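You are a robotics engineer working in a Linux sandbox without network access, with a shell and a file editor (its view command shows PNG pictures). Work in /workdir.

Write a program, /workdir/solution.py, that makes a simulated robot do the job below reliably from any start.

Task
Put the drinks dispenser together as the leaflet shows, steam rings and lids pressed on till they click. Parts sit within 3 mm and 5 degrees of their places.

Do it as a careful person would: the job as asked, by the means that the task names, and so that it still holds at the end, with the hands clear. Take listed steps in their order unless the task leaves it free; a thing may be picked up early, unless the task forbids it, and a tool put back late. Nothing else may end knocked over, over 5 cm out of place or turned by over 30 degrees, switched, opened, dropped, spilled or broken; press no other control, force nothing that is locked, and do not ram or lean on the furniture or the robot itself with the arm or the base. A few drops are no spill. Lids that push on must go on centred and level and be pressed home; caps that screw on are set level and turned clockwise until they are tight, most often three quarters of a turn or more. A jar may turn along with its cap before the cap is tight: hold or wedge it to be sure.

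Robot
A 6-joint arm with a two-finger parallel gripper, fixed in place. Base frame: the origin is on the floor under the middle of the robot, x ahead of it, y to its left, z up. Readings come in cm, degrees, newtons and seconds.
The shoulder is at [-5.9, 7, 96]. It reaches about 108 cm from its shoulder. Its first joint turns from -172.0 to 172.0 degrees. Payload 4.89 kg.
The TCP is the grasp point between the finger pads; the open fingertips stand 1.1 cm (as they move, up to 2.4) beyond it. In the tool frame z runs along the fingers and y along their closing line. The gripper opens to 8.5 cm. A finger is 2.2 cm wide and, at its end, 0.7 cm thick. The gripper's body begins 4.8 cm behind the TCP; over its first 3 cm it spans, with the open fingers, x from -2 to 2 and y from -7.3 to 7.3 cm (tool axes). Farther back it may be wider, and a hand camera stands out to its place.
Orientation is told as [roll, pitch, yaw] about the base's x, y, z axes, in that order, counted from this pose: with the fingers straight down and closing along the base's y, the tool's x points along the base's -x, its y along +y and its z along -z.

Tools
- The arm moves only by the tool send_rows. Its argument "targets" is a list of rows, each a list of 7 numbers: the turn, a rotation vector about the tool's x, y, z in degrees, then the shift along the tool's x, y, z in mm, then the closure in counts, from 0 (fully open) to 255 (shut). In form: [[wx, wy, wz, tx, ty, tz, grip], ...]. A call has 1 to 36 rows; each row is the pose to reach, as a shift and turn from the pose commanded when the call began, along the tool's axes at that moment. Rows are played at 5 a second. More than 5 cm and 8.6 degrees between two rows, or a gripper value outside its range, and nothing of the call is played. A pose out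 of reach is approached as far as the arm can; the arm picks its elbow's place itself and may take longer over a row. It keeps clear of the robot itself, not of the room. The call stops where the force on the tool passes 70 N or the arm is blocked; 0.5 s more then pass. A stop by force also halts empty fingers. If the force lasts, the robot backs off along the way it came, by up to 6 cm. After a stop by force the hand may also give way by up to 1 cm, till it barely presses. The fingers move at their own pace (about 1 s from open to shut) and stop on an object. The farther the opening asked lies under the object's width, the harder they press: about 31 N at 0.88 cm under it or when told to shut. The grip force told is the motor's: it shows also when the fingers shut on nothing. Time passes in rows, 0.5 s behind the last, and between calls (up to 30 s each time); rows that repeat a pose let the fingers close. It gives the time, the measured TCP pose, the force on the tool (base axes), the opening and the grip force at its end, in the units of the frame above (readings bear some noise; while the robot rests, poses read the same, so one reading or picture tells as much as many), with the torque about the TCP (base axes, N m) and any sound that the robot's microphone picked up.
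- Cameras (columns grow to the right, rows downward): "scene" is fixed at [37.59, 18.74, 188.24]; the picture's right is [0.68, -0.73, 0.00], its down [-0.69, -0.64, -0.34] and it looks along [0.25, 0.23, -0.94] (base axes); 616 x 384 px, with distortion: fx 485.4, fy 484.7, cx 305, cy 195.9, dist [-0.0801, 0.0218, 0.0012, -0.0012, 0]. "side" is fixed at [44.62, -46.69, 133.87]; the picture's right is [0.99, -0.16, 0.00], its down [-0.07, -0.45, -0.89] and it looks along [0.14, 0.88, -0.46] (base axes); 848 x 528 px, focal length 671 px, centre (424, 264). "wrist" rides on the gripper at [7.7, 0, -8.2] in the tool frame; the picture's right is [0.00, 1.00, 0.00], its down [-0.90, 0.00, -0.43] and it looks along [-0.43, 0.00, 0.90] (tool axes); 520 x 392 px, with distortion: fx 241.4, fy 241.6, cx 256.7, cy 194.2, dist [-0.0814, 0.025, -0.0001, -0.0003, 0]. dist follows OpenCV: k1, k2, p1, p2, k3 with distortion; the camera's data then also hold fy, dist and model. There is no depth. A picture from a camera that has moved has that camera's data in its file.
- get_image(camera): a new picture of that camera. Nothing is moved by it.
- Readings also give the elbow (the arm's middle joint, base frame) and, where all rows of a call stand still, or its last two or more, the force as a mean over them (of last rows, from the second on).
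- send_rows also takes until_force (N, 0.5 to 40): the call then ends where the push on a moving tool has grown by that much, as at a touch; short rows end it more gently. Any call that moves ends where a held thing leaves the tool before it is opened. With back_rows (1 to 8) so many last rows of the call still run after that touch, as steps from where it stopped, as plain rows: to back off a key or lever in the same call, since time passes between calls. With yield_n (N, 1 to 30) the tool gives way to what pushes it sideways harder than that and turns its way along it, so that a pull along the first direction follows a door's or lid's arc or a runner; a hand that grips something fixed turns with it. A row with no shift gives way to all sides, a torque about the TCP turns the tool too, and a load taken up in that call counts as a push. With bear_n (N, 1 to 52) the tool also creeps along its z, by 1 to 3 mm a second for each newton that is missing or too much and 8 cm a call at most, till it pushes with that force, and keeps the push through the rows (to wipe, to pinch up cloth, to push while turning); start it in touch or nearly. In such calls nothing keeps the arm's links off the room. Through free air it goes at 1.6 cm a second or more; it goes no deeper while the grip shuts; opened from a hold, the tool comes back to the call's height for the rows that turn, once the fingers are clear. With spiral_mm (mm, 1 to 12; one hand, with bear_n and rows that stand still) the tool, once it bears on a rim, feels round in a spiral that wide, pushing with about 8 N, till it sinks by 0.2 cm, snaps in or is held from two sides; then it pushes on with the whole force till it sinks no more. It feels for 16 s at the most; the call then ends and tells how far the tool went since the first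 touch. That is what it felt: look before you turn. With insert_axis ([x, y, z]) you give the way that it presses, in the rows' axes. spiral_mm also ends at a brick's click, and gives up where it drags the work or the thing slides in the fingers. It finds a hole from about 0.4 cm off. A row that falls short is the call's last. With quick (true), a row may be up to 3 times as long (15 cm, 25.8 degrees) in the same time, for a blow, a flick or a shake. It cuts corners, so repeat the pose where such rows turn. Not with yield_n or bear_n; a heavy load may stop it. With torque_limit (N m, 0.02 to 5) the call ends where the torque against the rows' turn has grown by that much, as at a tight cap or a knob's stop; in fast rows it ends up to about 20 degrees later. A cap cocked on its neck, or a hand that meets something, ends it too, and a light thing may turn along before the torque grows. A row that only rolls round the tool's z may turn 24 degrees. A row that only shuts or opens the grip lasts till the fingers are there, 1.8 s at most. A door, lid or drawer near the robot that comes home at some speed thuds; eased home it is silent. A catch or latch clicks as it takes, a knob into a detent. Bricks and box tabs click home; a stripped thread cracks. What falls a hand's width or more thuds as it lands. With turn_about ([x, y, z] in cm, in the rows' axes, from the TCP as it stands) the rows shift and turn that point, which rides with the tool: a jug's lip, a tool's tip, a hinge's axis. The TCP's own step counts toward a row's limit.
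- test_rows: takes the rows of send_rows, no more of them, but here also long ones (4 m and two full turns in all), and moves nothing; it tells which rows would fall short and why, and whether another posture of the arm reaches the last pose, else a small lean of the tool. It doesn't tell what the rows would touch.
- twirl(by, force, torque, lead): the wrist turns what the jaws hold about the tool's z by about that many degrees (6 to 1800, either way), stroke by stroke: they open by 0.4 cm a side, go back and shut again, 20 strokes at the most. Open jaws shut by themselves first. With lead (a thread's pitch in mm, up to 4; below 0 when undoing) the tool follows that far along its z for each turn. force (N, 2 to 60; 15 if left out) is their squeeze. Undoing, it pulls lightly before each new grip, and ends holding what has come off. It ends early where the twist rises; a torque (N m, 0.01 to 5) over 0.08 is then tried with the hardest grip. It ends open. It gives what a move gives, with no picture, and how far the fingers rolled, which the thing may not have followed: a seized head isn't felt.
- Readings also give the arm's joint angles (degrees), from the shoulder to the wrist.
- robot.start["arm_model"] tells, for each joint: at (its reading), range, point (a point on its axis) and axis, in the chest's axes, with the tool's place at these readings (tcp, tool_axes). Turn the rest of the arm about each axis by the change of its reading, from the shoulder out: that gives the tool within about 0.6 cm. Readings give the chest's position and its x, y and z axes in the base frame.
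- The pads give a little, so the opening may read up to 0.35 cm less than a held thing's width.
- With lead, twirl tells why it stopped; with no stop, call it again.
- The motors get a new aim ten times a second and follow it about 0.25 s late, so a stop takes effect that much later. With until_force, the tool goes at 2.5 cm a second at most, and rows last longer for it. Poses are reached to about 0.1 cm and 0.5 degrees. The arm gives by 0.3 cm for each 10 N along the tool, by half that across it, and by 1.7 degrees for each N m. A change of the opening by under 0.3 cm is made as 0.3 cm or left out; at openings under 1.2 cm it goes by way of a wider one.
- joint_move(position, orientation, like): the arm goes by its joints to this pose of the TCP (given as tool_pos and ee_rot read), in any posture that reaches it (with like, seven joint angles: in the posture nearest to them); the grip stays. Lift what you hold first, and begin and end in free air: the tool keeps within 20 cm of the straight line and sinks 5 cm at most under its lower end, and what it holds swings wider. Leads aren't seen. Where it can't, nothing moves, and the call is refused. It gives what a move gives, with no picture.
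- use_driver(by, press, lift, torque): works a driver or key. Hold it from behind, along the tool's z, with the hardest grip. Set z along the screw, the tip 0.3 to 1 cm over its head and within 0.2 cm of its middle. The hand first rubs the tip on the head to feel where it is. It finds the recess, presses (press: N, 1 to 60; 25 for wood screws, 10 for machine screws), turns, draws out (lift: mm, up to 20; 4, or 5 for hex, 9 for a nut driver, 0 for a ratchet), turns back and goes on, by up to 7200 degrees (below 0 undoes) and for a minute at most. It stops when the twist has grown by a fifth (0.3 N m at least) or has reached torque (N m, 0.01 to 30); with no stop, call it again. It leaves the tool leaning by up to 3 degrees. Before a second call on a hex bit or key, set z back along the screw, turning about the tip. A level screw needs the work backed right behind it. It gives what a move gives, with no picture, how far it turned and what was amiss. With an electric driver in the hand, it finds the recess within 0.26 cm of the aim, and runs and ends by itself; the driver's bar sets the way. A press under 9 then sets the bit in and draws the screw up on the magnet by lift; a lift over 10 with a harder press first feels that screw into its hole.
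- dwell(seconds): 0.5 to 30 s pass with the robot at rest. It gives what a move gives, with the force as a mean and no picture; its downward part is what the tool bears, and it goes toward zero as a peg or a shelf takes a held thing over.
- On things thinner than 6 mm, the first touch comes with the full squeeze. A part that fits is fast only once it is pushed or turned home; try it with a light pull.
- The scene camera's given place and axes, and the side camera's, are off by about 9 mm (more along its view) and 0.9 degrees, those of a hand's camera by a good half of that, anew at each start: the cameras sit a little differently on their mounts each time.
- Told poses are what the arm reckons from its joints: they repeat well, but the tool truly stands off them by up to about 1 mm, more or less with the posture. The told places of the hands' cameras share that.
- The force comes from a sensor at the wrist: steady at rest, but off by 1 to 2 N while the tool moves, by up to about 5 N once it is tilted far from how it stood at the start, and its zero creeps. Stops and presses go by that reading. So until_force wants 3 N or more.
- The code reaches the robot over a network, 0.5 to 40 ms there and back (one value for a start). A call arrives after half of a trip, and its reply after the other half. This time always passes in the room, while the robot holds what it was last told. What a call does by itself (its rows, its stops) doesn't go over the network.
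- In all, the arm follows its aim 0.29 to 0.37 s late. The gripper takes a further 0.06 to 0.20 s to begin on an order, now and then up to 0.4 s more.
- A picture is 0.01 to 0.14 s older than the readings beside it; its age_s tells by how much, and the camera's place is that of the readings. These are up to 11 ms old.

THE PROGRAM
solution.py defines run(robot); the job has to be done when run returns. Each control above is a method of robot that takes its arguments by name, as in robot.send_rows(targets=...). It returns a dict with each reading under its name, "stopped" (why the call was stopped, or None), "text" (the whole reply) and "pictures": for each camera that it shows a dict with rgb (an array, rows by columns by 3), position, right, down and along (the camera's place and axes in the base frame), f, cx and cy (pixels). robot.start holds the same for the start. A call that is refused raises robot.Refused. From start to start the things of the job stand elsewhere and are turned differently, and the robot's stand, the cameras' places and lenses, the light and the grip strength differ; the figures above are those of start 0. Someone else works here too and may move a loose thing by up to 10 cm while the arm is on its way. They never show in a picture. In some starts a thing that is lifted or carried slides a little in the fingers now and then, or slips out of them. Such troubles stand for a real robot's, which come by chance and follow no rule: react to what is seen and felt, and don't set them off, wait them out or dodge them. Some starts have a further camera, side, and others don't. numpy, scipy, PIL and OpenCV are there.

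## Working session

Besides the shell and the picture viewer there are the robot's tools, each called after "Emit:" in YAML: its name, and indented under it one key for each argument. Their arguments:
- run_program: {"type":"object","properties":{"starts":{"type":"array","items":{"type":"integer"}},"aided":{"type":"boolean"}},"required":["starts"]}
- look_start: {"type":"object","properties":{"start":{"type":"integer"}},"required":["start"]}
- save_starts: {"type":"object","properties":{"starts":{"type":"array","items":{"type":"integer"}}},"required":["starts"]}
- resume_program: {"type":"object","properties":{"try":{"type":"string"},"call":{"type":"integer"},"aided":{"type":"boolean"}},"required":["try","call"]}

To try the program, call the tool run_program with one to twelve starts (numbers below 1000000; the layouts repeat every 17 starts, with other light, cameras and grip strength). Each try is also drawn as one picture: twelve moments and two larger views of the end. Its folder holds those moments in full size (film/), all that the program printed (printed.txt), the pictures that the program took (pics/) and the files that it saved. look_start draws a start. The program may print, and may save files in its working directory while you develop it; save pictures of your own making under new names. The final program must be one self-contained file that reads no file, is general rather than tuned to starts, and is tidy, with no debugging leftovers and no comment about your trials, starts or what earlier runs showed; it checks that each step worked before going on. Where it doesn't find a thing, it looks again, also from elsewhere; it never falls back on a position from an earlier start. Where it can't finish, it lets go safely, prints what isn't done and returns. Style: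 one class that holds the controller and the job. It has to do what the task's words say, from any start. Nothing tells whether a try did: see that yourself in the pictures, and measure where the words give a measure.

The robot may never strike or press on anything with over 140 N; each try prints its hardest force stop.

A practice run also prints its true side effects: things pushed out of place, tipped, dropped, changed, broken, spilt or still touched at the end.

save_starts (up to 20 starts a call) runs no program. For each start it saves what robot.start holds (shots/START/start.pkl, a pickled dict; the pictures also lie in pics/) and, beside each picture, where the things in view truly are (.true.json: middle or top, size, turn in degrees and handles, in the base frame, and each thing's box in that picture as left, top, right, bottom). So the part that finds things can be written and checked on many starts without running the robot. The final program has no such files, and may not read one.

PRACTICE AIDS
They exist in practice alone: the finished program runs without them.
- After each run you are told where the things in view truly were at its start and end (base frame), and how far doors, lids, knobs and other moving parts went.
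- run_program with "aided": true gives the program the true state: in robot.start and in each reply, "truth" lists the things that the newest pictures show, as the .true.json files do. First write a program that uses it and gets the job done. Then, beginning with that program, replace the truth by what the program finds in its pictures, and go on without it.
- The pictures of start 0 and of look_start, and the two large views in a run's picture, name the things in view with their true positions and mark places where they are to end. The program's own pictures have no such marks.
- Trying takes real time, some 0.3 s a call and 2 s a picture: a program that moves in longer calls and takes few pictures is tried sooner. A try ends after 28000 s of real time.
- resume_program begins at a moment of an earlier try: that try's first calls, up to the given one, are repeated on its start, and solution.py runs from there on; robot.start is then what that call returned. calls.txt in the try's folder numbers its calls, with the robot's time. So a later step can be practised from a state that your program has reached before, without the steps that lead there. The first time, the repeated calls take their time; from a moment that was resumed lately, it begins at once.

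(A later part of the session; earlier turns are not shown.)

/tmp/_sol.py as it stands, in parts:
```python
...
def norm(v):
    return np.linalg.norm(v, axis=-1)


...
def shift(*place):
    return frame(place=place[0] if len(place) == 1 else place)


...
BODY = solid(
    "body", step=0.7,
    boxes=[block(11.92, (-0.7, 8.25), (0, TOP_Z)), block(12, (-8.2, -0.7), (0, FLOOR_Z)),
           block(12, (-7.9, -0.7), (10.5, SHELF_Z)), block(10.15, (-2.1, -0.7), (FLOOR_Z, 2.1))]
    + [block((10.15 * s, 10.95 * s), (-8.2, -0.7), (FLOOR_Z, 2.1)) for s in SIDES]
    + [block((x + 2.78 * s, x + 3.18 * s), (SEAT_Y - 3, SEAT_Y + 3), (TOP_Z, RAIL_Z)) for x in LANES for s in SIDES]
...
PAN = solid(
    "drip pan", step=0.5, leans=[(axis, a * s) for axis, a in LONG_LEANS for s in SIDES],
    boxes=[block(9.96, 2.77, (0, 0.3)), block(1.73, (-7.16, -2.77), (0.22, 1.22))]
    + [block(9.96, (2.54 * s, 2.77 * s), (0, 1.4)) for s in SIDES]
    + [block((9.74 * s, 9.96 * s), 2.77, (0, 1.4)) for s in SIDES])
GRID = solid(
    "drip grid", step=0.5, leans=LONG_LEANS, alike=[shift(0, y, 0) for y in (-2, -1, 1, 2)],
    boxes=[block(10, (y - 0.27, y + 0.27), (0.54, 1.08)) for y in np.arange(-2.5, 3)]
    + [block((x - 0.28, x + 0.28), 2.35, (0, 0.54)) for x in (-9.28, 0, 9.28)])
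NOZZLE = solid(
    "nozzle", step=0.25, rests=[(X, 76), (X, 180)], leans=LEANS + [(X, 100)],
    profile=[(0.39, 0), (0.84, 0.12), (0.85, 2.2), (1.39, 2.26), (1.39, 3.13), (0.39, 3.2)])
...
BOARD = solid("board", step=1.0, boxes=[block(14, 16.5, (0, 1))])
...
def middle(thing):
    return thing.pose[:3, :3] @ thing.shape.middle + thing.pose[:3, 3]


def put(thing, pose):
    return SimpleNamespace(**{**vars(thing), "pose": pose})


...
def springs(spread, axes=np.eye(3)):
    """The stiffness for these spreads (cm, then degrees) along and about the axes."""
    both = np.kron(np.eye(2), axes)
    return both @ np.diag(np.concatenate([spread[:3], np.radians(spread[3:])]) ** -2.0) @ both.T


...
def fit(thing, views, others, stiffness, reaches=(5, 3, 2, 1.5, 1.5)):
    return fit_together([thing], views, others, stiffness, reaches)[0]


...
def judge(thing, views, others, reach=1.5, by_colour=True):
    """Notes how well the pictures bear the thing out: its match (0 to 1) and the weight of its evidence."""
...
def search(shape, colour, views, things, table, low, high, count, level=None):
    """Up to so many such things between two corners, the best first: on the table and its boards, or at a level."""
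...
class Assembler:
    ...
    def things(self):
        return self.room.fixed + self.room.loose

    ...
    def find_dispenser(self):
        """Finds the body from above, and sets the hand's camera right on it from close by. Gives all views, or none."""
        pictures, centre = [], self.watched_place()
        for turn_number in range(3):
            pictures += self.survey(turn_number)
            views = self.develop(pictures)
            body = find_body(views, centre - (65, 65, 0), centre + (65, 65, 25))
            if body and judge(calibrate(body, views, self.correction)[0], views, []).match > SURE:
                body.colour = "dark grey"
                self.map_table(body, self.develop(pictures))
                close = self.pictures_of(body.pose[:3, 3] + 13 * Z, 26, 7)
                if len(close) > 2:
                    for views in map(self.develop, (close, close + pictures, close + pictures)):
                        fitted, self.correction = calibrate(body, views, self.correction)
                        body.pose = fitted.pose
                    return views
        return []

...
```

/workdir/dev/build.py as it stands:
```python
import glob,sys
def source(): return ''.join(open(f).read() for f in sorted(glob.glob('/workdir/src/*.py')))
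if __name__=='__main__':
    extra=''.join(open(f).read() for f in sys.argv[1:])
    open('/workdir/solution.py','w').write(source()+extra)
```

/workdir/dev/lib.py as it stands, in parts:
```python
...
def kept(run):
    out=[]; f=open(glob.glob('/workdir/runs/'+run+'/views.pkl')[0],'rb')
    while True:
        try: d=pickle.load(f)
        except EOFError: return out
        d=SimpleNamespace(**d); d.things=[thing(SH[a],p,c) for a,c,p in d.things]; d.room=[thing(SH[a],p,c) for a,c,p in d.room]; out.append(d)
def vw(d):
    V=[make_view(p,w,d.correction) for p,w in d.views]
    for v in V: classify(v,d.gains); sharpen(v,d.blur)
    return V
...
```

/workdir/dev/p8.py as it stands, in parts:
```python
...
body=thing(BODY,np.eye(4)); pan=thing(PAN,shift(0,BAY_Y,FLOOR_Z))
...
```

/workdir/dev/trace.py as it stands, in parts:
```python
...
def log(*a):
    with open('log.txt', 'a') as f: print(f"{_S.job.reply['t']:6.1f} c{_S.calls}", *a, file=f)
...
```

```bash
cd /workdir && sed -n '1,/step 2/p' runs/030_start75/log.txt | cut -c1-210; tail -22 runs/030_start75/log.txt | cut -c1-150
```

```text
  53.6 c38 stock True [0.12 0.27 0.54 0.12 0.05 0.1 ] body:0.76 leaflet:0.91t60 board:0.00 board:0.00 holder:0.75 holder:0.81 holder:0.67 canister:0.62 canister:0.70 canister:0.72 lid:0.71 lid:0.73 lid:0.67 rin
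  53.6 c38 body in reach True
  53.6 c38 body in reach True
  53.6 c38 == step 0 drip pan real141
  81.5 c42  refit pan v2 m0.65 e9.9 g0.65 flat [ 0.01  0.04 -0.  ] true[0.04 0.01 0.05] 
  81.5 c42  located pan m0.65 [85.36 40.89 75.65] tilt0 true[0.04 0.01 0.05]
  81.5 c42 grasp pan grey final=True cost2.5 w3.5 lean10 phi10 st71
  89.5 c45  steady 0.07/0.22 -> 0.10/0.36
  89.5 c46  refit pan v1 m0.63 e6.1 g0.63 flat [-0.02 -0.02 -0.  ] true[0.05 0.03 0.05] #1
  89.5 c47    > {'until_force': 5} stopped in row 15: touch [0.8 0.4 1. ]
  93.3 c47  feel short 0.78 [ 0.02  0.11 -0.77]
  95.3 c48 !! no hold on the part
 104.1 c53  body 2 [ 0.02  0.   -0.    0.  ] m0.71 e21.4
 104.1 c53 look_over 0 0
 104.1 c53 == step 0 drip pan real166
 111.2 c57  refit pan v2 m0.44 e5.2 g0.44 flat [ 0.05 -0.62 -0.  ]  #3
 111.2 c57  located pan m0.68 [82.96 42.73 75.65] tilt0 true[ 0.04 -0.03  0.05]
 118.0 c61  refit pan v2 m0.74 e11.5 g0.74 flat [-0.01 -0.   -0.  ] true[ 0.04 -0.03  0.05] 
 118.0 c61  located pan m0.74 [82.96 42.73 75.65] tilt0 true[ 0.04 -0.03  0.05]
 118.0 c61 grasp pan grey final=False cost9.6 w4.65 lean0 phi0 st75
 124.3 c65  refit pan v1 m0.66 e7.1 g0.66 flat [ 0.01  0.   -0.  ] true[ 0.03 -0.03  0.05] #4
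 124.3 c65  neighbour funnel [0. 0. 0.] m0.00 true[0.07 0.03 0.05]
 129.5 c67  width 4.67
 136.7 c71  body 1 [ 0.   -0.   -0.    0.03] m0.66 e6.3
 136.7 c71  hold pan m0.61 w4.67 [-0.03 -0.02  0.  ] [-0.    0.05 -0.11] true[-0.02  0.02  0.11] was[-0.01 -0.01  0.1 ] body[-0.02 -0.03  0.07] #5
 141.2 c73  feel short 0.18 [-0.04  0.06 -0.17]
 144.5 c75 == step 0 drip pan real200
 151.5 c80  refit pan v2 m0.72 e12.2 g0.72 flat [0.17 0.12 0.  ] true[0.02 0.05 0.1 ] 
 151.5 c80  located pan m0.72 [59.88 58.45 90.4 ] tilt0 true[0.02 0.05 0.1 ]
 151.5 c80 grasp pan grey final=True cost1.2 w3.5 lean10 phi10 st63
 156.6 c84  refit pan v1 m0.54 e4.8 g0.54 flat [0.01 0.03 0.  ] true[0.01 0.03 0.1 ] #6
 162.9 c87  width 3.59
 170.7 c91  body 1 [-0.06 -2.04 -0.   -0.07] m0.49 e1.3
 170.7 c91  hold pan m0.56 w3.59 [-0.04  0.    0.01] [-0.07 -0.05  0.13] true[-0.03 -0.03  0.11] was[-0.    0.    0.11] body[1.46 1.37 0.08] #7
 170.7 c91  seat [0. 0. 0.]
 184.0 c96  lead_in True tool-way [0.08 0.38 0.06]
 187.1 c99  body 1 [ 0.03 -0.01 -0.    0.08] m0.16 e-1.3
 187.1 c99  refit pan v1 m0.64 e6.4 g0.64 tilt1 [ 0.26  0.19 -0.02] true[ 0.04 -0.    0.07] #8
 187.1 c99  home? False [0.04 0.33 0.02 1.02 0.02 0.11]
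 199.7 c106  body 4 [ 0.04 -0.08  0.01  0.01] m0.26 e0.5
 199.7 c106  refit pan v4 m0.64 e13.7 g0.64 tilt1 [ 0.24  0.19 -0.02] true[ 0.05 -0.    0.07] 
 199.7 c106  home? False [0.03 0.31 0.01 0.61 0.08 0.1 ]
 206.5 c110  refit pan v2 m0.65 e9.8 g0.65 tilt2 [0.23 0.19 0.02] true[ 0.07 -0.    0.03] 
 206.5 c110  located pan m0.65 [52.13 50.8  75.87] tilt2 true[ 0.07 -0.    0.03]
 206.5 c110  home? False [0.02 0.32 0.09 1.77 0.38 0.12]
 206.5 c110 == step 0 drip pan real248
 212.6 c114  refit pan v2 m0.66 e10.3 g0.66 tilt0 [ 0.01  0.01 -0.06] true[ 0.05 -0.01  0.09] 
 212.6 c114  located pan m0.66 [52.15 50.81 75.81] tilt0 true[ 0.05 -0.01  0.09]
 212.6 c114  home? False [ 0.03  0.32 -0.02  0.41 -0.01 -0.02]
 212.6 c114 grasp pan grey final=True cost1.3 w3.5 lean10 phi10 st49
 219.0 c117  steady 0.05/0.20 -> 0.09/0.20
 219.0 c118  refit pan v1 m0.66 e6.4 g0.66 tilt1 [ 0.01  0.02 -0.02] true[ 0.05 -0.03  0.11] #9
 219.0 c118  neighbour nozzle [0. 0. 0.] m0.00 true[-0.23  0.29 -0.38]
 224.0 c120  steady 0.06/0.17 -> 0.10/0.17
 225.4 c121  width 3.59
 233.1 c125  body 1 [0. 0. 0. 0.] m0.05 e-1.1
 233.1 c125  hold pan m0.56 w3.59 [-0.09  0.   -0.02] [-0.02 -0.02 -0.05] true[-0.12 -0.04  0.1 ] was[-0.06  0.03  0.14] body[1.46 1.37 0.08] #10
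 233.1 c125  seat [0. 0. 0.]
 245.2 c130  lead_in True tool-way [-0.01  0.41  0.01]
 248.5 c133  body 1 [ 0.01 -0.06 -0.   -0.  ] m0.18 e-1.1
 248.5 c133  refit pan v1 m0.67 e7.0 g0.67 tilt1 [ 0.16  0.23 -0.04] true[ 0.04 -0.03  0.09] #11
 248.5 c133  home? True [-0.04  0.29  0.02  1.34 -0.06 -0.19]
 248.5 c133 == step 1 drip grid real285
 258.9 c138  refit grid v2 m0.75 e20.5 g0.75 flat [-0.03  0.05 -0.  ] true[0.05 0.02 0.01] 
 258.9 c138  located grid m0.76 [77.13 34.11 75.49] tilt0 true[ 0.07 -0.01  0.01]
 258.9 c138 grasp grid grey final=False cost15.7 w5.6 lean0 phi0 st67
 265.7 c142  refit grid v1 m0.69 e11.8 g0.69 flat [ 0.03 -0.04  0.  ] true[0.04 0.03 0.01] #12
 272.0 c145  width 5.6
 279.1 c149  body 1 [ 0.05 -0.06 -0.01 -0.08] m0.17 e-1.6
 279.1 c149  hold grid m0.64 w5.6 [-0.01  0.05 -0.02] [-0.01 -0.11  0.09] true[0.05 0.01 0.12] was[ 0.01 -0.02  0.15] body[1.46 1.37 0.08] #13
 286.8 c153 == step 1 drip grid real313
 293.0 c158  refit grid v2 m0.17 e-3.2 g0.17 flat [-0.11  0.02  0.  ]  #15
 305.6 c166  refit grid v6 m0.17 e-5.2 g0.18 flat [-0.09  0.02  0.  ]  #17
 305.6 c166  located grid m0.63 [51.65 40.11 74.49] tilt0 true[ 0.05 -0.01  0.61]
 312.5 c170  refit grid v2 m0.68 e10.4 g0.68 tilt3 [ 0.04 -0.08  0.02] true[0.01 0.07 0.59] 
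 312.5 c170  located grid m0.69 [51.69 40.02 74.52] tilt3 true[0.01 0.08 0.58]
 312.5 c170 grasp grid grey final=False cost16.8 w5.6 lean3 phi0 st49
 321.7 c173  refit grid v1 m0.59 e9.4 g0.59 tilt3 [-0.05  0.04 -0.03] true[0.06 0.04 0.61] #18
 328.0 c176  width 5.6
 333.3 c180  body 1 [ 0.07 -0.04 -0.01 -0.09] m0.14 e-2.2
 333.3 c180 !! the body isn't where it was
 339.9 c184  body 2 [ 0.04  0.09  0.01 -0.04] m0.18 e-2.8
 353.1 c194  body 7 [0.05 0.02 0.   0.05] m0.20 e-4.2
 353.1 c194  body 7 [-0.01  0.03  0.   -0.13] m0.37 e10.3
 379.2 c208  body 4 [-0.02  0.02 -0.01  0.06] m0.75 e30.2
 379.2 c208  refit pan v4 m0.23 e-0.6 g0.23 tilt0 [0.04 0.06 0.09] true[-1.69 -1.73  0.01] 
 379.2 c208 look_over 1 1
 379.2 c208 == step 1 drip grid real388
 385.5 c212  refit grid v2 m0.64 e14.3 g0.64 tilt1 [ 0.03 -0.08  0.09] true[-0.06  0.06  0.11] 
 385.5 c212  located grid m0.64 [48.96 58.14 86.09] tilt1 true[-0.06  0.06  0.11]
 385.5 c212 grasp grid grey final=True cost6.6 w5.6 lean52 phi52 st72
 394.5 c216  refit grid v1 m0.56 e8.7 g0.56 tilt1 [-0.01 -0.05 -0.06] true[-0.05  0.12  0.16] #19
 394.5 c216  neighbour canister [0. 0. 0.] m0.00 true[ 0.04 -0.08  0.05]
 394.5 c216  neighbour stirrer [0. 0. 0.] m0.00 true[ 0.04 -0.06  0.06]
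 399.8 c218  steady 0.04/0.57 -> 0.08/0.26
 401.2 c219  width 5.6
 414.3 c224  body 1 [-0.02  0.07  0.01  0.05] m0.21 e-0.5
 414.3 c224  hold grid m0.62 w5.6 [-0.24 -0.08  0.21] [ 0.12  0.6  -0.45] true[ 0.07 -0.04  0.58] was[ 0.01 -0.08  0.25] body[-0.02 -0.06  0.09] #20
 414.3 c224  seat [-0.02  0.29 -0.19]
 414.3 c225    > {'until_force': 5} stopped in row 12: touch [-0.2  0.   0.5]
 418.0 c225  feel short 2.91 [ 2.06  2.05 -0.12]
 418.0 c225  lead_in False tool-way [-0.01 -2.91  1.02]
 421.1 c228  body 1 [-0.03  0.07  0.01  0.03] m0.27 e0.2
 421.1 c228  hold grid m0.62 w5.6 [ 0.01 -0.01  0.01] [ 0.05 -0.05 -0.13] true[ 0.05 -0.02  0.59] was[ 0.04 -0.02  0.59] body[ 0.08 -0.06  0.09] #21
 421.1 c228  seat [-0.02  0.29 -0.19]
 421.1 c229    > {'until_force': 5} stopped in row 11: touch [-0.4  1.3  0.5]
 424.6 c229  feel short 2.93 [ 2.08  2.06 -0.14]
 424.6 c229  lead_in False tool-way [-0.01 -2.93  1.04]
 428.7 c233  body 1 [-0.04  0.09  0.01  0.04] m0.26 e0.1
 428.7 c233  hold grid m0.62 w5.6 [-0.   -0.01  0.01] [ 0.   -0.04 -0.04] true[ 0.04 -0.04  0.56] was[ 0.03 -0.04  0.56] body[ 0.08 -0.06  0.09] #22
 428.7 c233  seat [-0.02  0.29 -0.19]
 432.7 c235    > {'until_force': 5} stopped in row 7: touch [-1.   0.5  2.8]
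 434.9 c235  feel short 0.27 [-0.05 -0.04 -0.27]
 434.9 c235  lead_in True tool-way [0.   0.06 0.17]
 447.9 c241  body 1 [0.01 0.03 0.   0.02] m0.32 e0.6
 447.9 c241  seat [-0.02  0.29 -0.19]
 447.9 c241  refit grid v1 m0.58 e6.2 g0.58 tilt2 [-0.02 -0.13 -0.02] true[ 0.19  0.09 -0.13] #23
 458.3 c245    > {'until_force': 5} stopped in row 11: touch [0.2 0.1 1.5]
 461.0 c245  PROUD 0.29 lean12
 461.0 c245  feel short 0.76 [ 0.03 -0.03 -0.76]
 466.9 c249  body 1 [-0.01  0.07  0.01  0.01] m0.45 e3.1
 466.9 c249  refit grid v1 m0.68 e10.3 g0.68 tilt0 [-0.06 -0.23 -0.01] true[-0.65 -0.69  0.54] #24
 466.9 c249  home? True [  0.09   0.01  -0.03  -0.13   0.24 179.84]
 466.9 c249 == step 2 nozzle real454
1156.8 c620  seat [-0.02  0.06 -0.31]
1159.8 c623    > {'until_force': 5} stopped in row 7: touch [-0.1  0.6  1.2]
1162.2 c623  feel short 0.28 [-0.02  0.03 -0.28]
1162.2 c623  lead_in True tool-way [ 0.04 -0.01  0.18]
1165.7 c626  body 1 [-0.    0.01  0.01 -0.09] m0.63 e5.0
1165.7 c626  refit lid v1 m0.74 e5.5 g0.74 tilt0 [0.02 0.04 0.02]  #84
1165.7 c626  home? True [-0.02  0.05  0.01  0.46 -0.15  0.16]
1171.9 c631    > {'until_force': 28} heard: snap | stopped in row 17: touch [0.5 1.4 2.9]
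1175.9 c631  feel short 2.21 [-0.04 -0.01 -2.21]
1179.0 c633  press True
1193.5 c642  body 4 [ 0.05 -0.01  0.02 -0.18] m0.69 e11.3
1193.5 c642  refit lid v4 m0.72 e12.1 g0.72 tilt0 [-0.03 -0.02 -0.02]  
1193.5 c642  refit lid v4 m0.68 e10.5 g0.68 tilt0 [-0.03 -0.05 -0.01]  
1193.5 c642  refit lid v4 m0.67 e10.8 g0.67 tilt1 [-0.   -0.01  0.08]  
1193.5 c642  refit stirrer v4 m0.00 e-0.0 g0.00 tilt0 [0. 0. 0.] true[-0.06  0.02  0.14] 
1193.5 c642  refit stirrer v4 m0.00 e-0.0 g0.00 tilt0 [0. 0. 0.] true[0.04 0.06 0.13] 
1193.5 c642  refit stirrer v4 m0.00 e-0.0 g0.00 tilt0 [0. 0. 0.] true[0.06 0.02 0.14] 
1193.5 c642  refit ring v4 m0.74 e9.2 g0.74 tilt0 [ 0.14  0.14 -0.01]  
1193.5 c642  refit ring v4 m0.71 e8.9 g0.71 tilt0 [ 0.11 -0.03 -0.02]  
1193.5 c642  refit ring v4 m0.71 e8.8 g0.71 tilt1 [ 0.04 -0.1  -0.02] true[0.   0.01 0.05] 
1193.5 c642  refit grid v4 m0.67 e13.1 g0.67 tilt0 [ 0.16  0.07 -0.22] true[-0.76 -0.71  0.73] 
1193.5 c642 look_over 20 20
```

```bash
cd /workdir && grep -n -m1 "step 19" runs/030_start72/log.txt; sed -n '/step 19/,$p' runs/030_start72/log.txt | grep -v "refit \(canister\|ring\|funnel\|stirrer\)" | head -34 | cut -c1-200
```

```text
468:1500.0 c764 == step 19 lid real1213
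1500.0 c764 == step 19 lid real1213
1509.3 c769  refit lid v2 m0.69 e4.9 g0.69 tilt14 [ 0.02 -0.05 -0.02]  
1509.3 c769  located lid m0.69 [22.06 74.29 75.96] tilt14 
1509.3 c769 grasp lid green final=True cost0.8 w1.0 lean14 phi0 st66
1515.2 c773  refit lid v1 m0.66 e4.7 g0.66 tilt13 [ 0.05  0.09 -0.  ]  #88
1521.6 c776  width 1.0
1523.2 c778    > {} heard: thud | stopped in row 14: the held thing left the tool [-0.7 -0.6 -1.6]
1526.6 c778 !! the part slipped out
1539.2 c787  body 4 [-0.03 -0.03  0.   -0.  ] m0.63 e13.5
1539.2 c787  refit lid v4 m0.70 e11.4 g0.70 tilt0 [ 0.21 -0.04  0.03]  
1539.2 c787  refit lid v4 m0.82 e14.2 g0.82 tilt0 [-0.04 -0.02 -0.05]  
1539.2 c787  refit grid v4 m0.70 e14.9 g0.70 tilt2 [-0.01  0.02  0.02] true[ 0.03 -0.1  -0.01] 
1539.2 c787 look_over 19 19
1548.4 c791  refit lid v2 m0.04 e-3.7 g0.11 tilt7 [-0.03 -0.11 -0.03]  #90
1564.0 c799  refit lid v6 m0.04 e-6.6 g0.11 tilt6 [ 0.03 -0.1  -0.08]  #92
1564.0 c799  located lid m0.62 [33.18 71.21 76.33] tilt152 
1564.0 c799 == step 19 lid real1258
1571.8 c803  refit lid v2 m0.57 e6.4 g0.57 tilt149 [ 0.04 -0.05 -0.03]  
1571.8 c803  located lid m0.57 [33.22 71.15 76.31] tilt149 
1571.8 c803 !! no grip on the part
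1591.7 c811  body 4 [ 0.01  0.02 -0.01  0.01] m0.60 e12.7
1591.7 c811  refit lid v4 m0.60 e9.1 g0.60 tilt0 [ 0.22 -0.03  0.01]  
1591.7 c811  refit lid v4 m0.76 e12.7 g0.76 tilt0 [-0.   -0.02 -0.07]  
1591.7 c811  refit grid v4 m0.72 e17.0 g0.72 tilt2 [-0.03 -0.01 -0.05] true[ 0.03 -0.05  0.06] 
1591.7 c811 look_over 19 19
1591.7 c811 == step 19 lid real1288
1601.0 c815  refit lid v2 m0.57 e6.9 g0.57 flat [-0.04  0.03  0.03]  
1601.0 c815  located lid m0.57 [33.19 71.18 76.33] tilt152 
1601.0 c815 !! no grip on the part
1619.8 c823  body 4 [-0.01 -0.03  0.01 -0.03] m0.63 e12.8
1619.8 c823  refit lid v4 m0.63 e9.7 g0.63 tilt0 [ 0.23 -0.03 -0.01]  
1619.8 c823  refit lid v4 m0.79 e13.4 g0.79 tilt0 [-0.   -0.01 -0.08]  
1619.8 c823  refit grid v4 m0.71 e12.9 g0.71 tilt3 [-0.01  0.01 -0.03] true[ 0.04 -0.09  0.03] 
1619.8 c823 look_over 19 19
```

```bash
cd /workdir && python - <<'EOF'
import glob,re,numpy as np
for f in sorted(glob.glob('runs/02[4-9]_*/log.txt')+glob.glob('runs/03*/log.txt')):
    L=open(f).read().split('\n'); step=''
    for i,l in enumerate(L):
        if '== step' in l: step=l.split('step')[1].split('real')[0]
        m=re.search(r'body (\d+) \[(.*?)\] m(\S+) e(\S+)',l)
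        if m:
            v=np.array(m[2].split(),float)
            if m[1]=='1' and (np.abs(v[:2]).max()>0.3 or abs(v[3])>1):
                nxt=next((re.search(r'body\[(.*?)\]',x)[1] for x in L[i:i+3] if 'body[' in x),'')
                print(f.split('/')[1],step,v,m[3],m[4],'| err after',nxt)
    for i,l in enumerate(L):
        if "body isn't" in l: print('   ISNT',f.split('/')[1],L[i-1][8:70],'=>',next((x[8:70] for x in L[i+1:i+6] if ' body ' in x),''))
EOF
grep -h -B3 "lead_in" runs/027_*/log.txt runs/030_*/log.txt | grep -A3 -E "seat \[0. 0. 0.\]" | grep -E "feel short|lead_in" | head -0
for f in runs/027_*/log.txt runs/030_*/log.txt; do sed -n '/step 0/,/step 1 /p' $f | grep -B2 "lead_in" | grep -E "feel short|lead_in" | tr '\n' ' ' | cut -c1-150; echo; done
```

```text
024_start13  0 drip pan  [ 0.06 -2.47 -0.    1.32] 0.16 -0.4 | err after  0.03 -0.02  0.09
024_start4  0 drip pan  [-0.05 -2.18 -0.01 -1.22] 0.14 -0.6 | err after -0.04  0.06 -0.09
024_start6  0 drip pan  [-0.07 -2.26  0.01 -1.26] 0.16 -0.5 | err after  0.01  0.02 -0.01
024_start8  0 drip pan  [-0.11 -1.91 -0.   -1.26] 0.24 -0.0 | err after -0.02 -0.01  0.03
026_start15  0 drip pan  [-0.53  0.3   0.    0.4 ] 0.11 -0.8 | err after -0.06 -0.02  0.06
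026_start29  0 drip pan  [-0.03 -2.38 -0.01 -0.36] 0.12 -0.5 | err after 0.03 0.08 0.07
027_start34  0 drip pan  [ 0.03 -1.84 -0.    0.32] 0.26 0.1 | err after  0.03 -0.01  0.03
027_start35  0 drip pan  [ 0.03 -2.22 -0.    0.81] 0.19 -0.3 | err after  0.01 -0.03  0.03
027_start38  0 drip pan  [-1.58 -2.13 -0.    0.07] 0.18 -0.3 | err after 0.03 0.03 0.07
027_start38  0 drip pan  [-1.62 -2.03 -0.   -0.33] 0.20 -0.2 | err after 0.03 0.03 0.07
027_start40  0 drip pan  [-0.07  0.31 -0.    0.34] 0.24 -0.1 | err after 0.04 0.01 0.07
027_start40  0 drip pan  [-1.68 -2.46 -0.    1.05] 0.11 -0.7 | err after 0.04 0.01 0.07
027_start41  0 drip pan  [ 1.55 -2.11 -0.01  0.08] 0.23 -0.1 | err after -0.09  0.09  0.12
027_start43  0 drip pan  [ 0.01 -2.37 -0.    0.65] 0.19 -0.3 | err after -0.01  0.05  0.03
027_start43  2 nozzle  [ 0.05 -0.48  0.    0.06] 0.21 -0.2 | err after -0.01  0.03  0.04
027_start49  0 drip pan  [-0.84  0.38  0.   -0.48] 0.19 -0.8 | err after -0.61  0.24  0.67
027_start49  0 drip pan  [-0.94  0.49  0.   -0.27] 0.17 -1.1 | err after -0.61  0.14  0.67
028_start52  0 drip pan  [-0.93 -2.06 -0.   -0.13] 0.26 0.0 | err after  0.   -0.02  0.09
028_start53  0 drip pan  [ 1.25 -2.39 -0.    0.93] 0.12 -0.6 | err after -0.01 -0.04  0.06
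028_start54  0 drip pan  [ 0.51 -1.15 -0.   -0.69] 0.26 0.0 | err after  0.01 -0.07  0.09
028_start54  1 drip grid  [-0.29 -0.05  0.    1.1 ] 0.51 2.7 | err after 
028_start54  1 drip grid  [ 0.3  -0.01  0.   -1.11] 0.73 5.8 | err after 
028_start58  0 drip pan  [ 0.13 -2.16 -0.01  2.54] 0.15 -0.5 | err after -0.08  0.    0.08
028_start62  0 drip pan  [-0.28 -0.41  0.    0.97] 0.23 -0.1 | err after -0.02 -0.06  0.05
029_start51  0 drip pan  [ 1.9  -2.49 -0.01  2.1 ] 0.24 -0.0 | err after -0.02 -0.02  0.03
029_start67  0 drip pan  [ 1.77 -3.14 -0.    3.71] 0.22 -0.2 | err after  0.03 -0.07  0.03
029_start68  0 drip pan  [ 0.81 -2.58 -0.    0.88] 0.20 -0.2 | err after -0.02 -0.02  0.07
029_start70  0 drip pan  [ 0.   -0.91 -0.   -0.02] 0.18 -0.3 | err after  0.06 -0.04  0.05
030_start72  0 drip pan  [-0.06 -1.95 -0.   -0.52] 0.22 -0.2 | err after -0.   -0.07  0.05
030_start74  0 drip pan  [-0.26 -0.21 -0.    1.2 ] 0.54 2.6 | err after -0.2  -0.18  0.08
030_start74  0 drip pan  [ 0.05 -2.14 -0.    1.45] 0.26 0.1 | err after -0.2  -0.18  0.08
030_start74  0 drip pan  [ 0.03 -1.83 -0.   -0.11] 0.44 0.8 | err after  0.49 -1.88  0.08
030_start74  0 drip pan  [0.18 0.82 0.   0.3 ] 0.29 0.6 | err after 
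030_start75  0 drip pan  [-0.06 -2.04 -0.   -0.07] 0.49 1.3 | err after 1.46 1.37 0.08
   ISNT 030_start75 180  body 1 [ 0.07 -0.04 -0.01 -0.09] m0.14 e-2.2 => 184  body 2 [ 0.04  0.09  0.01 -0.04] m0.18 e-2.8
030_start76  0 drip pan  [-0.04 -1.58 -0.   -0.06] 0.48 1.1 | err after 1.06 1.12 0.05
030_start76  0 drip pan  [ 0.06 -1.13 -0.    1.87] 0.36 0.5 | err after -0.05 -0.05  0.03
030_start77  0 drip pan  [-1.57 -2.06 -0.    0.29] 0.35 0.5 | err after -0.02  0.03  0.1 
030_start77  1 drip grid  [-0.16  0.33  0.    0.35] 0.46 2.6 | err after -0.16 -0.06  0.09
030_start78  0 drip pan  [ 1.01 -2.14 -0.01  0.18] 0.42 0.8 | err after -0.03 -0.01  0.05
030_start79  0 drip pan  [ 0.04 -1.76 -0.    0.81] 0.52 0.9 | err after  1.24 -1.24  0.05
030_start79  0 drip pan  [-0.   -2.32 -0.01 -0.83] 0.36 0.6 | err after -0.03  0.06  0.05
030_start80  0 drip pan  [-0.49 -2.04 -0.01 -0.01] 0.50 1.3 | err after 1.85 1.19 0.08
030_start80  0 drip pan  [-0.92 -2.24 -0.01 -1.59] 0.44 0.8 | err after 
   ISNT 030_start80 106  body 1 [ 0.   -0.11 -0.   -0.1 ] m0.08 e-3.0 => 110  body 2 [-0.01 -0.07 -0.   -0.04] m0.14 e-4.8
030_start81  0 drip pan  [ 0.81 -2.04 -0.01 -1.36] 0.23 -0.1 | err after 0.15 0.01 0.03
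 119.2 c56  feel short 0.27 [0.18 0.21 0.01]  120.1 c57  lead_in True tool-way [-0.03  0.11 -0.02] 

 123.0 c57  feel short 0.29 [ 0.14  0.25 -0.03]  123.8 c58  lead_in True tool-way [0.05 0.12 0.04] 

 196.2 c90  feel short 0.30 [ 0.28 -0.11 -0.02]  197.0 c91  lead_in True tool-way [-0.03  0.12  0.1 ] 

 218.2 c96  feel short 0.77 [-0.01 -0.08 -0.76]  219.1 c97  lead_in False tool-way [-0.28 -1.03  1.26]  236.8 c105  feel short 0.32 [ 0.3  -0.11  0.01

 159.9 c74  feel short 0.35 [-0.24 -0.25 -0.01]  160.7 c75  lead_in True tool-way [-0.06  0.06 -0.02] 

 222.5 c101  feel short 0.31 [ 0.14 -0.26 -0.1 ]  223.4 c102  lead_in True tool-way [ 0.01  0.03 -0.02] 

 119.8 c57  feel short 0.26 [ 0.19  0.18 -0.02]  120.8 c58  lead_in True tool-way [-0.06  0.12  0.03] 

 240.5 c114  feel short 0.32 [ 0.29 -0.13  0.  ]  241.3 c115  lead_in True tool-way [ 0.03  0.05 -0.01] 

 126.5 c57  feel short 0.30 [0.2  0.21 0.04]  127.3 c58  lead_in True tool-way [0.06 0.12 0.02] 

 201.3 c86  feel short 1.59 [ 1.43 -0.64 -0.27]  201.3 c86  lead_in False tool-way [ 0.08 -2.57  1.62]  209.6 c91  feel short 1.08 [ 0.93 -0.48 -0.26]

 192.2 c104  feel short 0.31 [ 0.24  0.2  -0.02]  193.1 c105  lead_in True tool-way [0.03 0.09 0.02] 

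 308.2 c154  feel short 0.57 [-0.04 -0.02 -0.57]  309.0 c155  lead_in False tool-way [-0.32 -1.04  1.28]  325.8 c163  feel short 0.36 [ 0.33 -0.15  0.

 192.2 c92  feel short 0.30 [ 0.22 -0.18 -0.07]  193.1 c93  lead_in True tool-way [-0.06  0.14  0.  ] 

 234.2 c111  feel short 0.79 [-0.03 -0.09 -0.78]  235.1 c112  lead_in False tool-way [-0.31 -0.96  1.26]  254.1 c121  lead_in True tool-way [-0.04  0.

 184.0 c96  lead_in True tool-way [0.08 0.38 0.06]  245.2 c130  lead_in True tool-way [-0.01  0.41  0.01] 

 118.1 c56  lead_in True tool-way [ 0.05  0.38 -0.02]  175.5 c88  feel short 0.25 [ 0.14  0.21 -0.03]  176.4 c89  lead_in True tool-way [-0.02  0.1   

 183.0 c90  feel short 0.32 [ 0.3  -0.13 -0.02]  183.8 c91  lead_in True tool-way [0.04 0.08 0.01] 

 112.0 c57  feel short 0.19 [ 0.14  0.12 -0.04]  112.8 c58  lead_in True tool-way [-0.03  0.15  0.06] 

 153.9 c78  feel short 0.16 [-0.04 -0.02 -0.15]  158.3 c80  lead_in True tool-way [-0.3   0.42  0.16]  225.0 c120  feel short 0.58 [-0.04  0.04 -0.58]

 125.0 c62  feel short 0.38 [ 0.04 -0.   -0.38]  125.8 c63  lead_in False tool-way [-0.37 -1.03  1.34]  154.9 c78  feel short 0.34 [ 0.02 -0.01 -0.34]

 107.5 c55  feel short 0.36 [ 0.05  0.09 -0.35]  116.3 c59  lead_in True tool-way [ 0.11  0.3  -0.  ] 

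 118.9 c57  feel short 0.26 [0.21 0.15 0.03]  119.7 c58  lead_in True tool-way [0.02 0.15 0.06] 
```

```bash
cd /workdir && for r in 027_start38 030_start66; do sed -n '/step 0/,/step 1 /p' runs/$r/log.txt | grep -v "   >" | tail -24 | cut -c1-190; echo; done; sed -n '/step 0/,/step 1 /p' runs/030_start74/log.txt | grep -B6 -A4 "no free way" | cut -c1-190
```

```text
 167.7 c71 == step 0 drip pan real304
 175.8 c75  refit pan v2 m0.61 e9.8 g0.61 flat [-0.03  0.   -0.  ] true[0.05 0.02 0.03] 
 175.8 c75  located pan m0.61 [92.45 40.88 75.67] tilt0 true[0.05 0.02 0.03]
 175.8 c75 grasp pan grey final=True cost2.9 w3.5 lean10 phi10 st77
 181.8 c79  refit pan v1 m0.60 e5.8 g0.60 flat [ 0.03 -0.   -0.  ] true[0.02 0.02 0.03] #5
 187.2 c81  width 3.6
 196.8 c85  body 1 [-1.58 -2.13 -0.    0.07] m0.18 e-0.3
 196.8 c85  hold pan m0.49 w3.6 [-0.03 -0.    0.01] [-0.    0.09  0.02] true[-0.05 -0.06  0.06] was[-0.03 -0.07  0.06] body[0.03 0.03 0.07] #6
 196.8 c85  seat [0. 0. 0.]
 204.2 c88  feel short 0.83 [ 0.01  0.05 -0.82]
 207.1 c90  feel short 1.09 [ 0.02 -0.02 -1.09]
 210.5 c92  feel short 0.81 [-0.07 -0.1  -0.8 ]
 214.1 c94  feel short 0.85 [ 0.07  0.11 -0.84]
 218.2 c96  feel short 0.77 [-0.01 -0.08 -0.76]
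 219.1 c97  lead_in False tool-way [-0.28 -1.03  1.26]
 224.6 c101  body 1 [-1.62 -2.03 -0.   -0.33] m0.20 e-0.2
 224.6 c101  hold pan m0.53 w3.6 [-0.02 -0.    0.  ] [-0.03 -0.04  0.09] true[-0.09 -0.04  0.03] was[-0.07 -0.05  0.03] body[0.03 0.03 0.07] #7
 224.6 c101  seat [0. 0. 0.]
 236.8 c105  feel short 0.32 [ 0.3  -0.11  0.01]
 237.7 c106  lead_in True tool-way [-0.01  0.03 -0.01]
 241.1 c109  body 1 [-0.03  0.06  0.01 -0.02] m0.30 e0.7
 241.1 c109  refit pan v1 m0.60 e5.8 g0.60 tilt1 [ 0.09 -0.08  0.02] true[-0.11  0.1   0.03] #8
 241.1 c109  home? True [ 0.02  0.11 -0.01 -0.84  0.04  0.2 ]
 241.1 c109 == step 1 drip grid real391

 254.8 c127 == step 0 drip pan real265
 262.0 c132  refit pan v2 m0.68 e10.6 g0.68 flat [0.06 0.05 0.  ] true[ 0.02 -0.02  0.08] 
 262.0 c132  located pan m0.68 [68.48 52.72 90.42] tilt0 true[ 0.02 -0.02  0.08]
 262.0 c132 grasp pan grey final=True cost1.9 w3.5 lean10 phi10 st77
 267.9 c136  refit pan v1 m0.77 e8.0 g0.77 flat [0.03 0.04 0.  ] true[-0.01 -0.06  0.08] #10
 274.2 c139  width 3.59
 286.2 c144  body 1 [-0.05 -0.02 -0.   -0.01] m0.48 e2.0
 286.2 c144  hold pan m0.56 w3.59 [ 0.05  0.02 -0.  ] [-0.14  0.01 -0.12] true[-0.02 -0.03  0.03] was[ 0.02 -0.07  0.04] body[-0.1  -0.07  0.05] #11
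 286.2 c144  seat [0. 0. 0.]
 292.9 c146  feel short 0.65 [-0.01 -0.11 -0.64]
 296.4 c148  feel short 0.68 [ 0.    0.05 -0.68]
 300.2 c150  feel short 0.58 [ 0.03 -0.09 -0.58]
 304.0 c152  feel short 0.65 [ 0.01  0.07 -0.65]
 308.2 c154  feel short 0.57 [-0.04 -0.02 -0.57]
 309.0 c155  lead_in False tool-way [-0.32 -1.04  1.28]
 314.4 c159  body 1 [ 0.    0.01 -0.    0.03] m0.43 e1.6
 314.4 c159  hold pan m0.60 w3.59 [ 0.04 -0.01 -0.12] [ 0.3   1.54 -0.04] true[ 0.03 -0.04  0.11] was[ 0.05 -0.03  0.24] body[-0.11 -0.07  0.06] #12
 314.4 c159  seat [0. 0. 0.]
 325.8 c163  feel short 0.36 [ 0.33 -0.15  0.  ]
 326.6 c164  lead_in True tool-way [0.03 0.03 0.05]
 329.9 c167  body 1 [ 0.09 -0.02  0.01  0.08] m0.64 e3.6
 329.9 c167  refit pan v1 m0.43 e0.7 g0.51 tilt0 [-0.02 -0.04 -0.  ] true[ 0.08 -0.    0.03] #13
 329.9 c167  home? True [-0.08  0.02 -0.01  0.05 -0.05  0.51]
 329.9 c167 == step 1 drip grid real325

 280.8 c139  located pan m0.74 [54.34 56.91 75.89] tilt0 true[0.06 0.09 0.01]
 280.8 c139  home? False [ 0.07  0.33  0.05  0.07  0.41 -0.16]
 280.8 c139 grasp pan grey final=True cost1.2 w3.5 lean10 phi10 st68
 292.5 c144  refit pan v1 m0.39 e0.5 g0.46 tilt0 [-0.01 -0.01  0.  ] true[0.06 0.1  0.01] #9
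 292.5 c144  neighbour stirrer [0. 0. 0.] m0.00 true[0.04 0.01 0.07]
 299.1 c147  width 3.59
 301.0 c148 !! no free way
 301.0 c149    > {'until_force': 5} stopped in row 11: touch [1.2 1.1 0.6]
 314.6 c149  feel short 3.96 [ 0.01  0.02 -3.96]
 326.7 c156  body 2 [ 0.15 -0.73 -0.01 -1.03] m0.29 e1.6
 343.5 c166  body 7 [ 0.2  -0.21 -0.01 -0.54] m0.29 e3.0
```

```bash
cd /workdir/dev && cat > w10.py <<'EOF'
from lib import *
runs=[d.split('/')[-1] for d in sorted(glob.glob('/workdir/runs/027_*')+glob.glob('/workdir/runs/030_*')) if d[-2:] not in ('74','75','76','79','80','49')][int(sys.argv[1])::2]
for run in runs:
    out=''
    for d in kept(run):
        if d.tag!='hold': continue
        V=vw(d); held=d.things[0]; body=d.things[1]; body.colour='dark grey'
        if held.shape not in (PAN,GRID,NOZZLE): continue
        O=[o for o in d.room if o.shape not in (BOARD,BODY)]
        def fitted(b,spread,reaches): return judge(fit(b,V,O,springs(spread),reaches),V,O)
        n=fitted(body,(0.1, 0.1, 0.03, 0.03, 0.03, 0.3), (4, 3, 2, 1.5, 1.5)); w=fitted(body,(2, 2, 0.03, 0.03, 0.03, 6), (20, 14, 10, 7, 5, 3, 2, 1.5, 1.5))
        x=fitted(put(body,shift(2,-1,0)@body.pose),(0.1, 0.1, 0.03, 0.03, 0.03, 0.3), (4, 3, 2, 1.5, 1.5))
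        out+=f' {held.shape.name.split()[-1][:1]}:{n.match:.2f}/{n.evidence:.1f}/{norm(middle(n)-middle(body)):.2f},w{w.evidence:.1f}/{norm(middle(w)-middle(body)):.1f},x{x.evidence:.1f}'
    print(run[-2:],out,flush=True)
EOF
(python w10.py 0 > /tmp/o0.txt 2>&1 & python w10.py 1 > /tmp/o1.txt 2>&1; wait); cat /tmp/o0.txt /tmp/o1.txt | cut -c1-200
```

```text
34  p:0.24/-0.1/0.00,w1.1/1.8,x-0.7 g:0.65/8.1/0.01,w8.1/0.0,x-3.0 g:0.41/1.8/0.04,w2.1/0.1,x0.6 n:0.60/8.6/0.01,w8.6/0.0,x-3.6 n:0.66/10.5/0.00,w10.5/0.0,x-2.2 n:0.76/12.0/0.00,w12.0/0.0,x-1.1
37  p:0.07/-0.9/0.01,w-0.4/1.8,x-1.2 g:0.53/5.2/0.01,w5.2/0.0,x-1.4 g:0.42/2.0/0.10,w2.3/0.1,x-2.0 n:0.51/5.4/0.00,w5.4/0.0,x-1.9 n:0.42/4.2/0.01,w4.2/0.0,x-2.1 n:0.66/10.1/0.00,w10.1/0.0,x-2.3
39  p:0.27/0.2/0.10,w-0.1/0.4,x-1.0 g:0.55/6.3/0.01,w6.3/0.0,x-3.1 g:0.29/0.4/0.05,w0.4/0.1,x-1.8 n:0.64/10.9/0.00,w10.9/0.0,x-3.8 n:0.62/9.5/0.01,w9.5/0.0,x-2.7 n:0.65/11.4/0.01,w11.4/0.0,x-3.3
41  p:0.10/-0.8/0.01,w1.0/2.6,x-1.2 g:0.60/7.4/0.01,w7.4/0.0,x-3.1 g:0.50/3.0/0.01,w3.1/0.0,x-0.7 n:0.44/2.1/0.05,w2.8/0.1,x-0.5 n:0.77/11.0/0.01,w11.0/0.0,x-1.9 n:0.77/11.1/0.01,w11.1/0.0,x-1.9 n:0.6
46  p:0.07/-0.9/0.00,w-0.2/1.9,x-0.8 g:0.69/8.1/0.00,w8.1/0.0,x-2.0 g:0.52/3.5/0.01,w3.4/0.0,x-1.2 n:0.56/7.6/0.01,w7.7/0.0,x-3.9 n:0.64/10.1/0.00,w10.1/0.0,x-3.4 n:0.49/4.2/0.02,w4.2/0.0,x-0.9
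66  p:0.30/0.7/0.01,w0.5/1.9,x-3.0 p:0.49/2.1/0.01,w1.6/0.1,x-1.8 p:0.43/1.6/0.01,w0.5/0.3,x-2.0 g:0.58/7.5/0.01,w7.5/0.0,x0.7 g:0.47/2.6/0.01,w2.6/0.0,x-1.8 n:0.62/9.4/0.01,w9.4/0.0,x-0.6 n:0.72/12.9
77  p:0.12/-0.7/0.01,w0.5/2.6,x-0.7 g:0.54/6.0/0.01,w6.0/0.0,x0.1 g:0.47/2.7/0.00,w2.7/0.0,x-1.3 n:0.00/-0.0/0.00,w-0.0/0.0,x-0.0 n:0.47/3.8/0.01,w3.9/0.0,x-3.1 n:0.44/4.4/0.01,w4.4/0.0,x-2.4 n:0.59/7
81  p:0.11/-0.9/0.00,w-0.1/2.2,x-1.2 g:0.58/7.6/0.01,w7.6/0.0,x-3.3 g:0.54/4.1/0.02,w3.9/0.0,x1.1 n:0.66/9.8/0.01,w9.8/0.0,x-3.2 n:0.66/10.5/0.00,w10.5/0.0,x-4.5 n:0.70/10.7/0.00,w10.7/0.0,x-3.2
35  p:0.10/-0.8/0.01,w0.5/2.2,x-0.7 g:0.57/6.1/0.01,w6.1/0.0,x-0.2 g:0.51/3.5/0.02,w3.4/0.0,x1.4 n:0.61/8.4/0.01,w8.4/0.0,x-0.2 n:0.71/11.9/0.01,w11.9/0.0,x1.0 n:0.00/-0.0/0.00,w-0.0/0.0,x-0.0 n:0.59/
38  n:0.00/-0.0/0.00,w-0.0/0.0,x-0.0 p:0.11/-0.8/0.01,w1.1/2.7,x-0.8 p:0.15/-0.5/0.01,w1.3/2.6,x0.0 g:0.54/5.3/0.00,w5.3/0.0,x-0.4 g:0.45/2.4/0.08,w2.5/0.1,x-0.4 n:0.72/14.1/0.01,w14.1/0.0,x1.0 n:0.66
40  p:0.00/-1.4/0.00,w-0.1/3.0,x-1.0 g:0.31/1.3/0.03,w1.3/0.0,x-4.0 g:0.45/2.4/0.02,w2.4/0.0,x-2.3 n:0.59/9.1/0.01,w9.1/0.0,x-5.0 n:0.59/8.7/0.00,w8.7/0.0,x-4.0 n:0.49/2.9/0.02,w2.9/0.1,x-0.6 n:0.60/8
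43  p:0.13/-0.7/0.00,w1.1/2.4,x-0.3 g:0.59/6.2/0.01,w6.3/0.0,x-1.4 g:0.38/1.5/0.07,w1.9/0.2,x-1.8 n:0.24/-0.1/0.04,w0.2/0.1,x-0.7 n:0.57/5.9/0.01,w5.9/0.0,x-0.7 n:0.43/4.4/0.00,w4.4/0.0,x-2.5 n:0.57/6
50  p:0.12/-0.7/0.01,w0.1/2.5,x-1.2 g:0.60/6.4/0.00,w6.4/0.0,x-2.8 g:0.55/3.9/0.02,w4.0/0.0,x-1.2 n:0.68/11.4/0.00,w11.5/0.0,x-2.9 n:0.72/12.9/0.01,w12.9/0.0,x-2.7 n:0.29/0.2/0.00,w0.5/0.4,x-0.0 n:0.5
72  n:0.00/-0.0/0.00,w-0.0/0.0,x-0.0 p:0.08/-0.9/0.01,w-0.2/2.0,x-0.9 g:0.55/6.3/0.01,w6.4/0.0,x-0.3 g:0.47/2.5/0.01,w2.5/0.0,x-1.6 n:0.00/-0.0/0.00,w-0.0/0.0,x-0.0 n:0.65/7.8/0.01,w7.8/0.0,x1.6 n:0.6
78  p:0.23/-0.1/0.01,w0.8/2.4,x-1.3 g:0.71/8.8/0.00,w8.9/0.0,x-2.2 g:0.56/4.0/0.02,w4.1/0.0,x-1.7 n:0.68/10.1/0.01,w10.1/0.0,x-3.6 n:0.68/11.4/0.01,w11.4/0.0,x-4.4 n:0.73/11.0/0.00,w11.0/0.0,x-3.5
82  p:0.21/-0.2/0.01,w-0.7/2.0,x-1.2 g:0.62/6.7/0.01,w6.7/0.0,x-1.6 g:0.49/2.9/0.01,w2.9/0.0,x-1.5 n:0.51/5.8/0.00,w5.8/0.0,x-2.7 n:0.64/10.6/0.00,w10.6/0.0,x-3.5 n:0.65/11.2/0.01,w11.2/0.0,x-3.4
```

```bash
cd /workdir && wc -l src/*.py solution.py && cat dev/cfg.json && ls dev runs | head -100
```

```text
   174 src/a_geometry.py
   179 src/b_shapes.py
   521 src/c_vision.py
   357 src/d_planning.py
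   737 src/e_job.py
  2126 solution.py
  4094 total
{"stop":20,"errors":30,"keep":1,"verbose":0,"drop":0}
dev:
all8.sh
ba.py
base.py
base2.py
blur.py
body.pkl
build.py
c1.py
cal.pkl
cam.py
cfg.json
collect.py
collect2.py
dims.py
ed.py
exp1.py
f1.py
f2.py
fitdev.py
kin.py
known
l.py
lg.sh
lib.py
matplotlib_free.py
mc1.py
p1.py
p2.py
p3.py
p4.py
p5.py
p6.py
p7.py
p8.py
p9.py
par.sh
q1.py
q2.py
q3.py
q4.py
q5.py
rect.py
resume.pkl
sheet.py
st.py
t1.py
t10.py
t11.py
t12.py
t13.py
t14.py
t15.py
t16.py
t17.py
t18.py
t2.py
t3.py
t4.py
t5.py
t6.py
t7.py
t8.py
t9.py
trace.py
v1.py
v2.py
v3.py
vf.py
vk.py
vz.py
w1.py
w10.py
w2.py
w3.py
w4.py
w5.py
w6.py
w7.py
w8.py
w9.py
x0.py
x1.py
x2.py

runs:
002_start4
003_start0
004_start0
005_start0
007_start0
008_start0
009_start0
010_start0
010_start1
010_start2
010_start3
010_start4
010_start5
```

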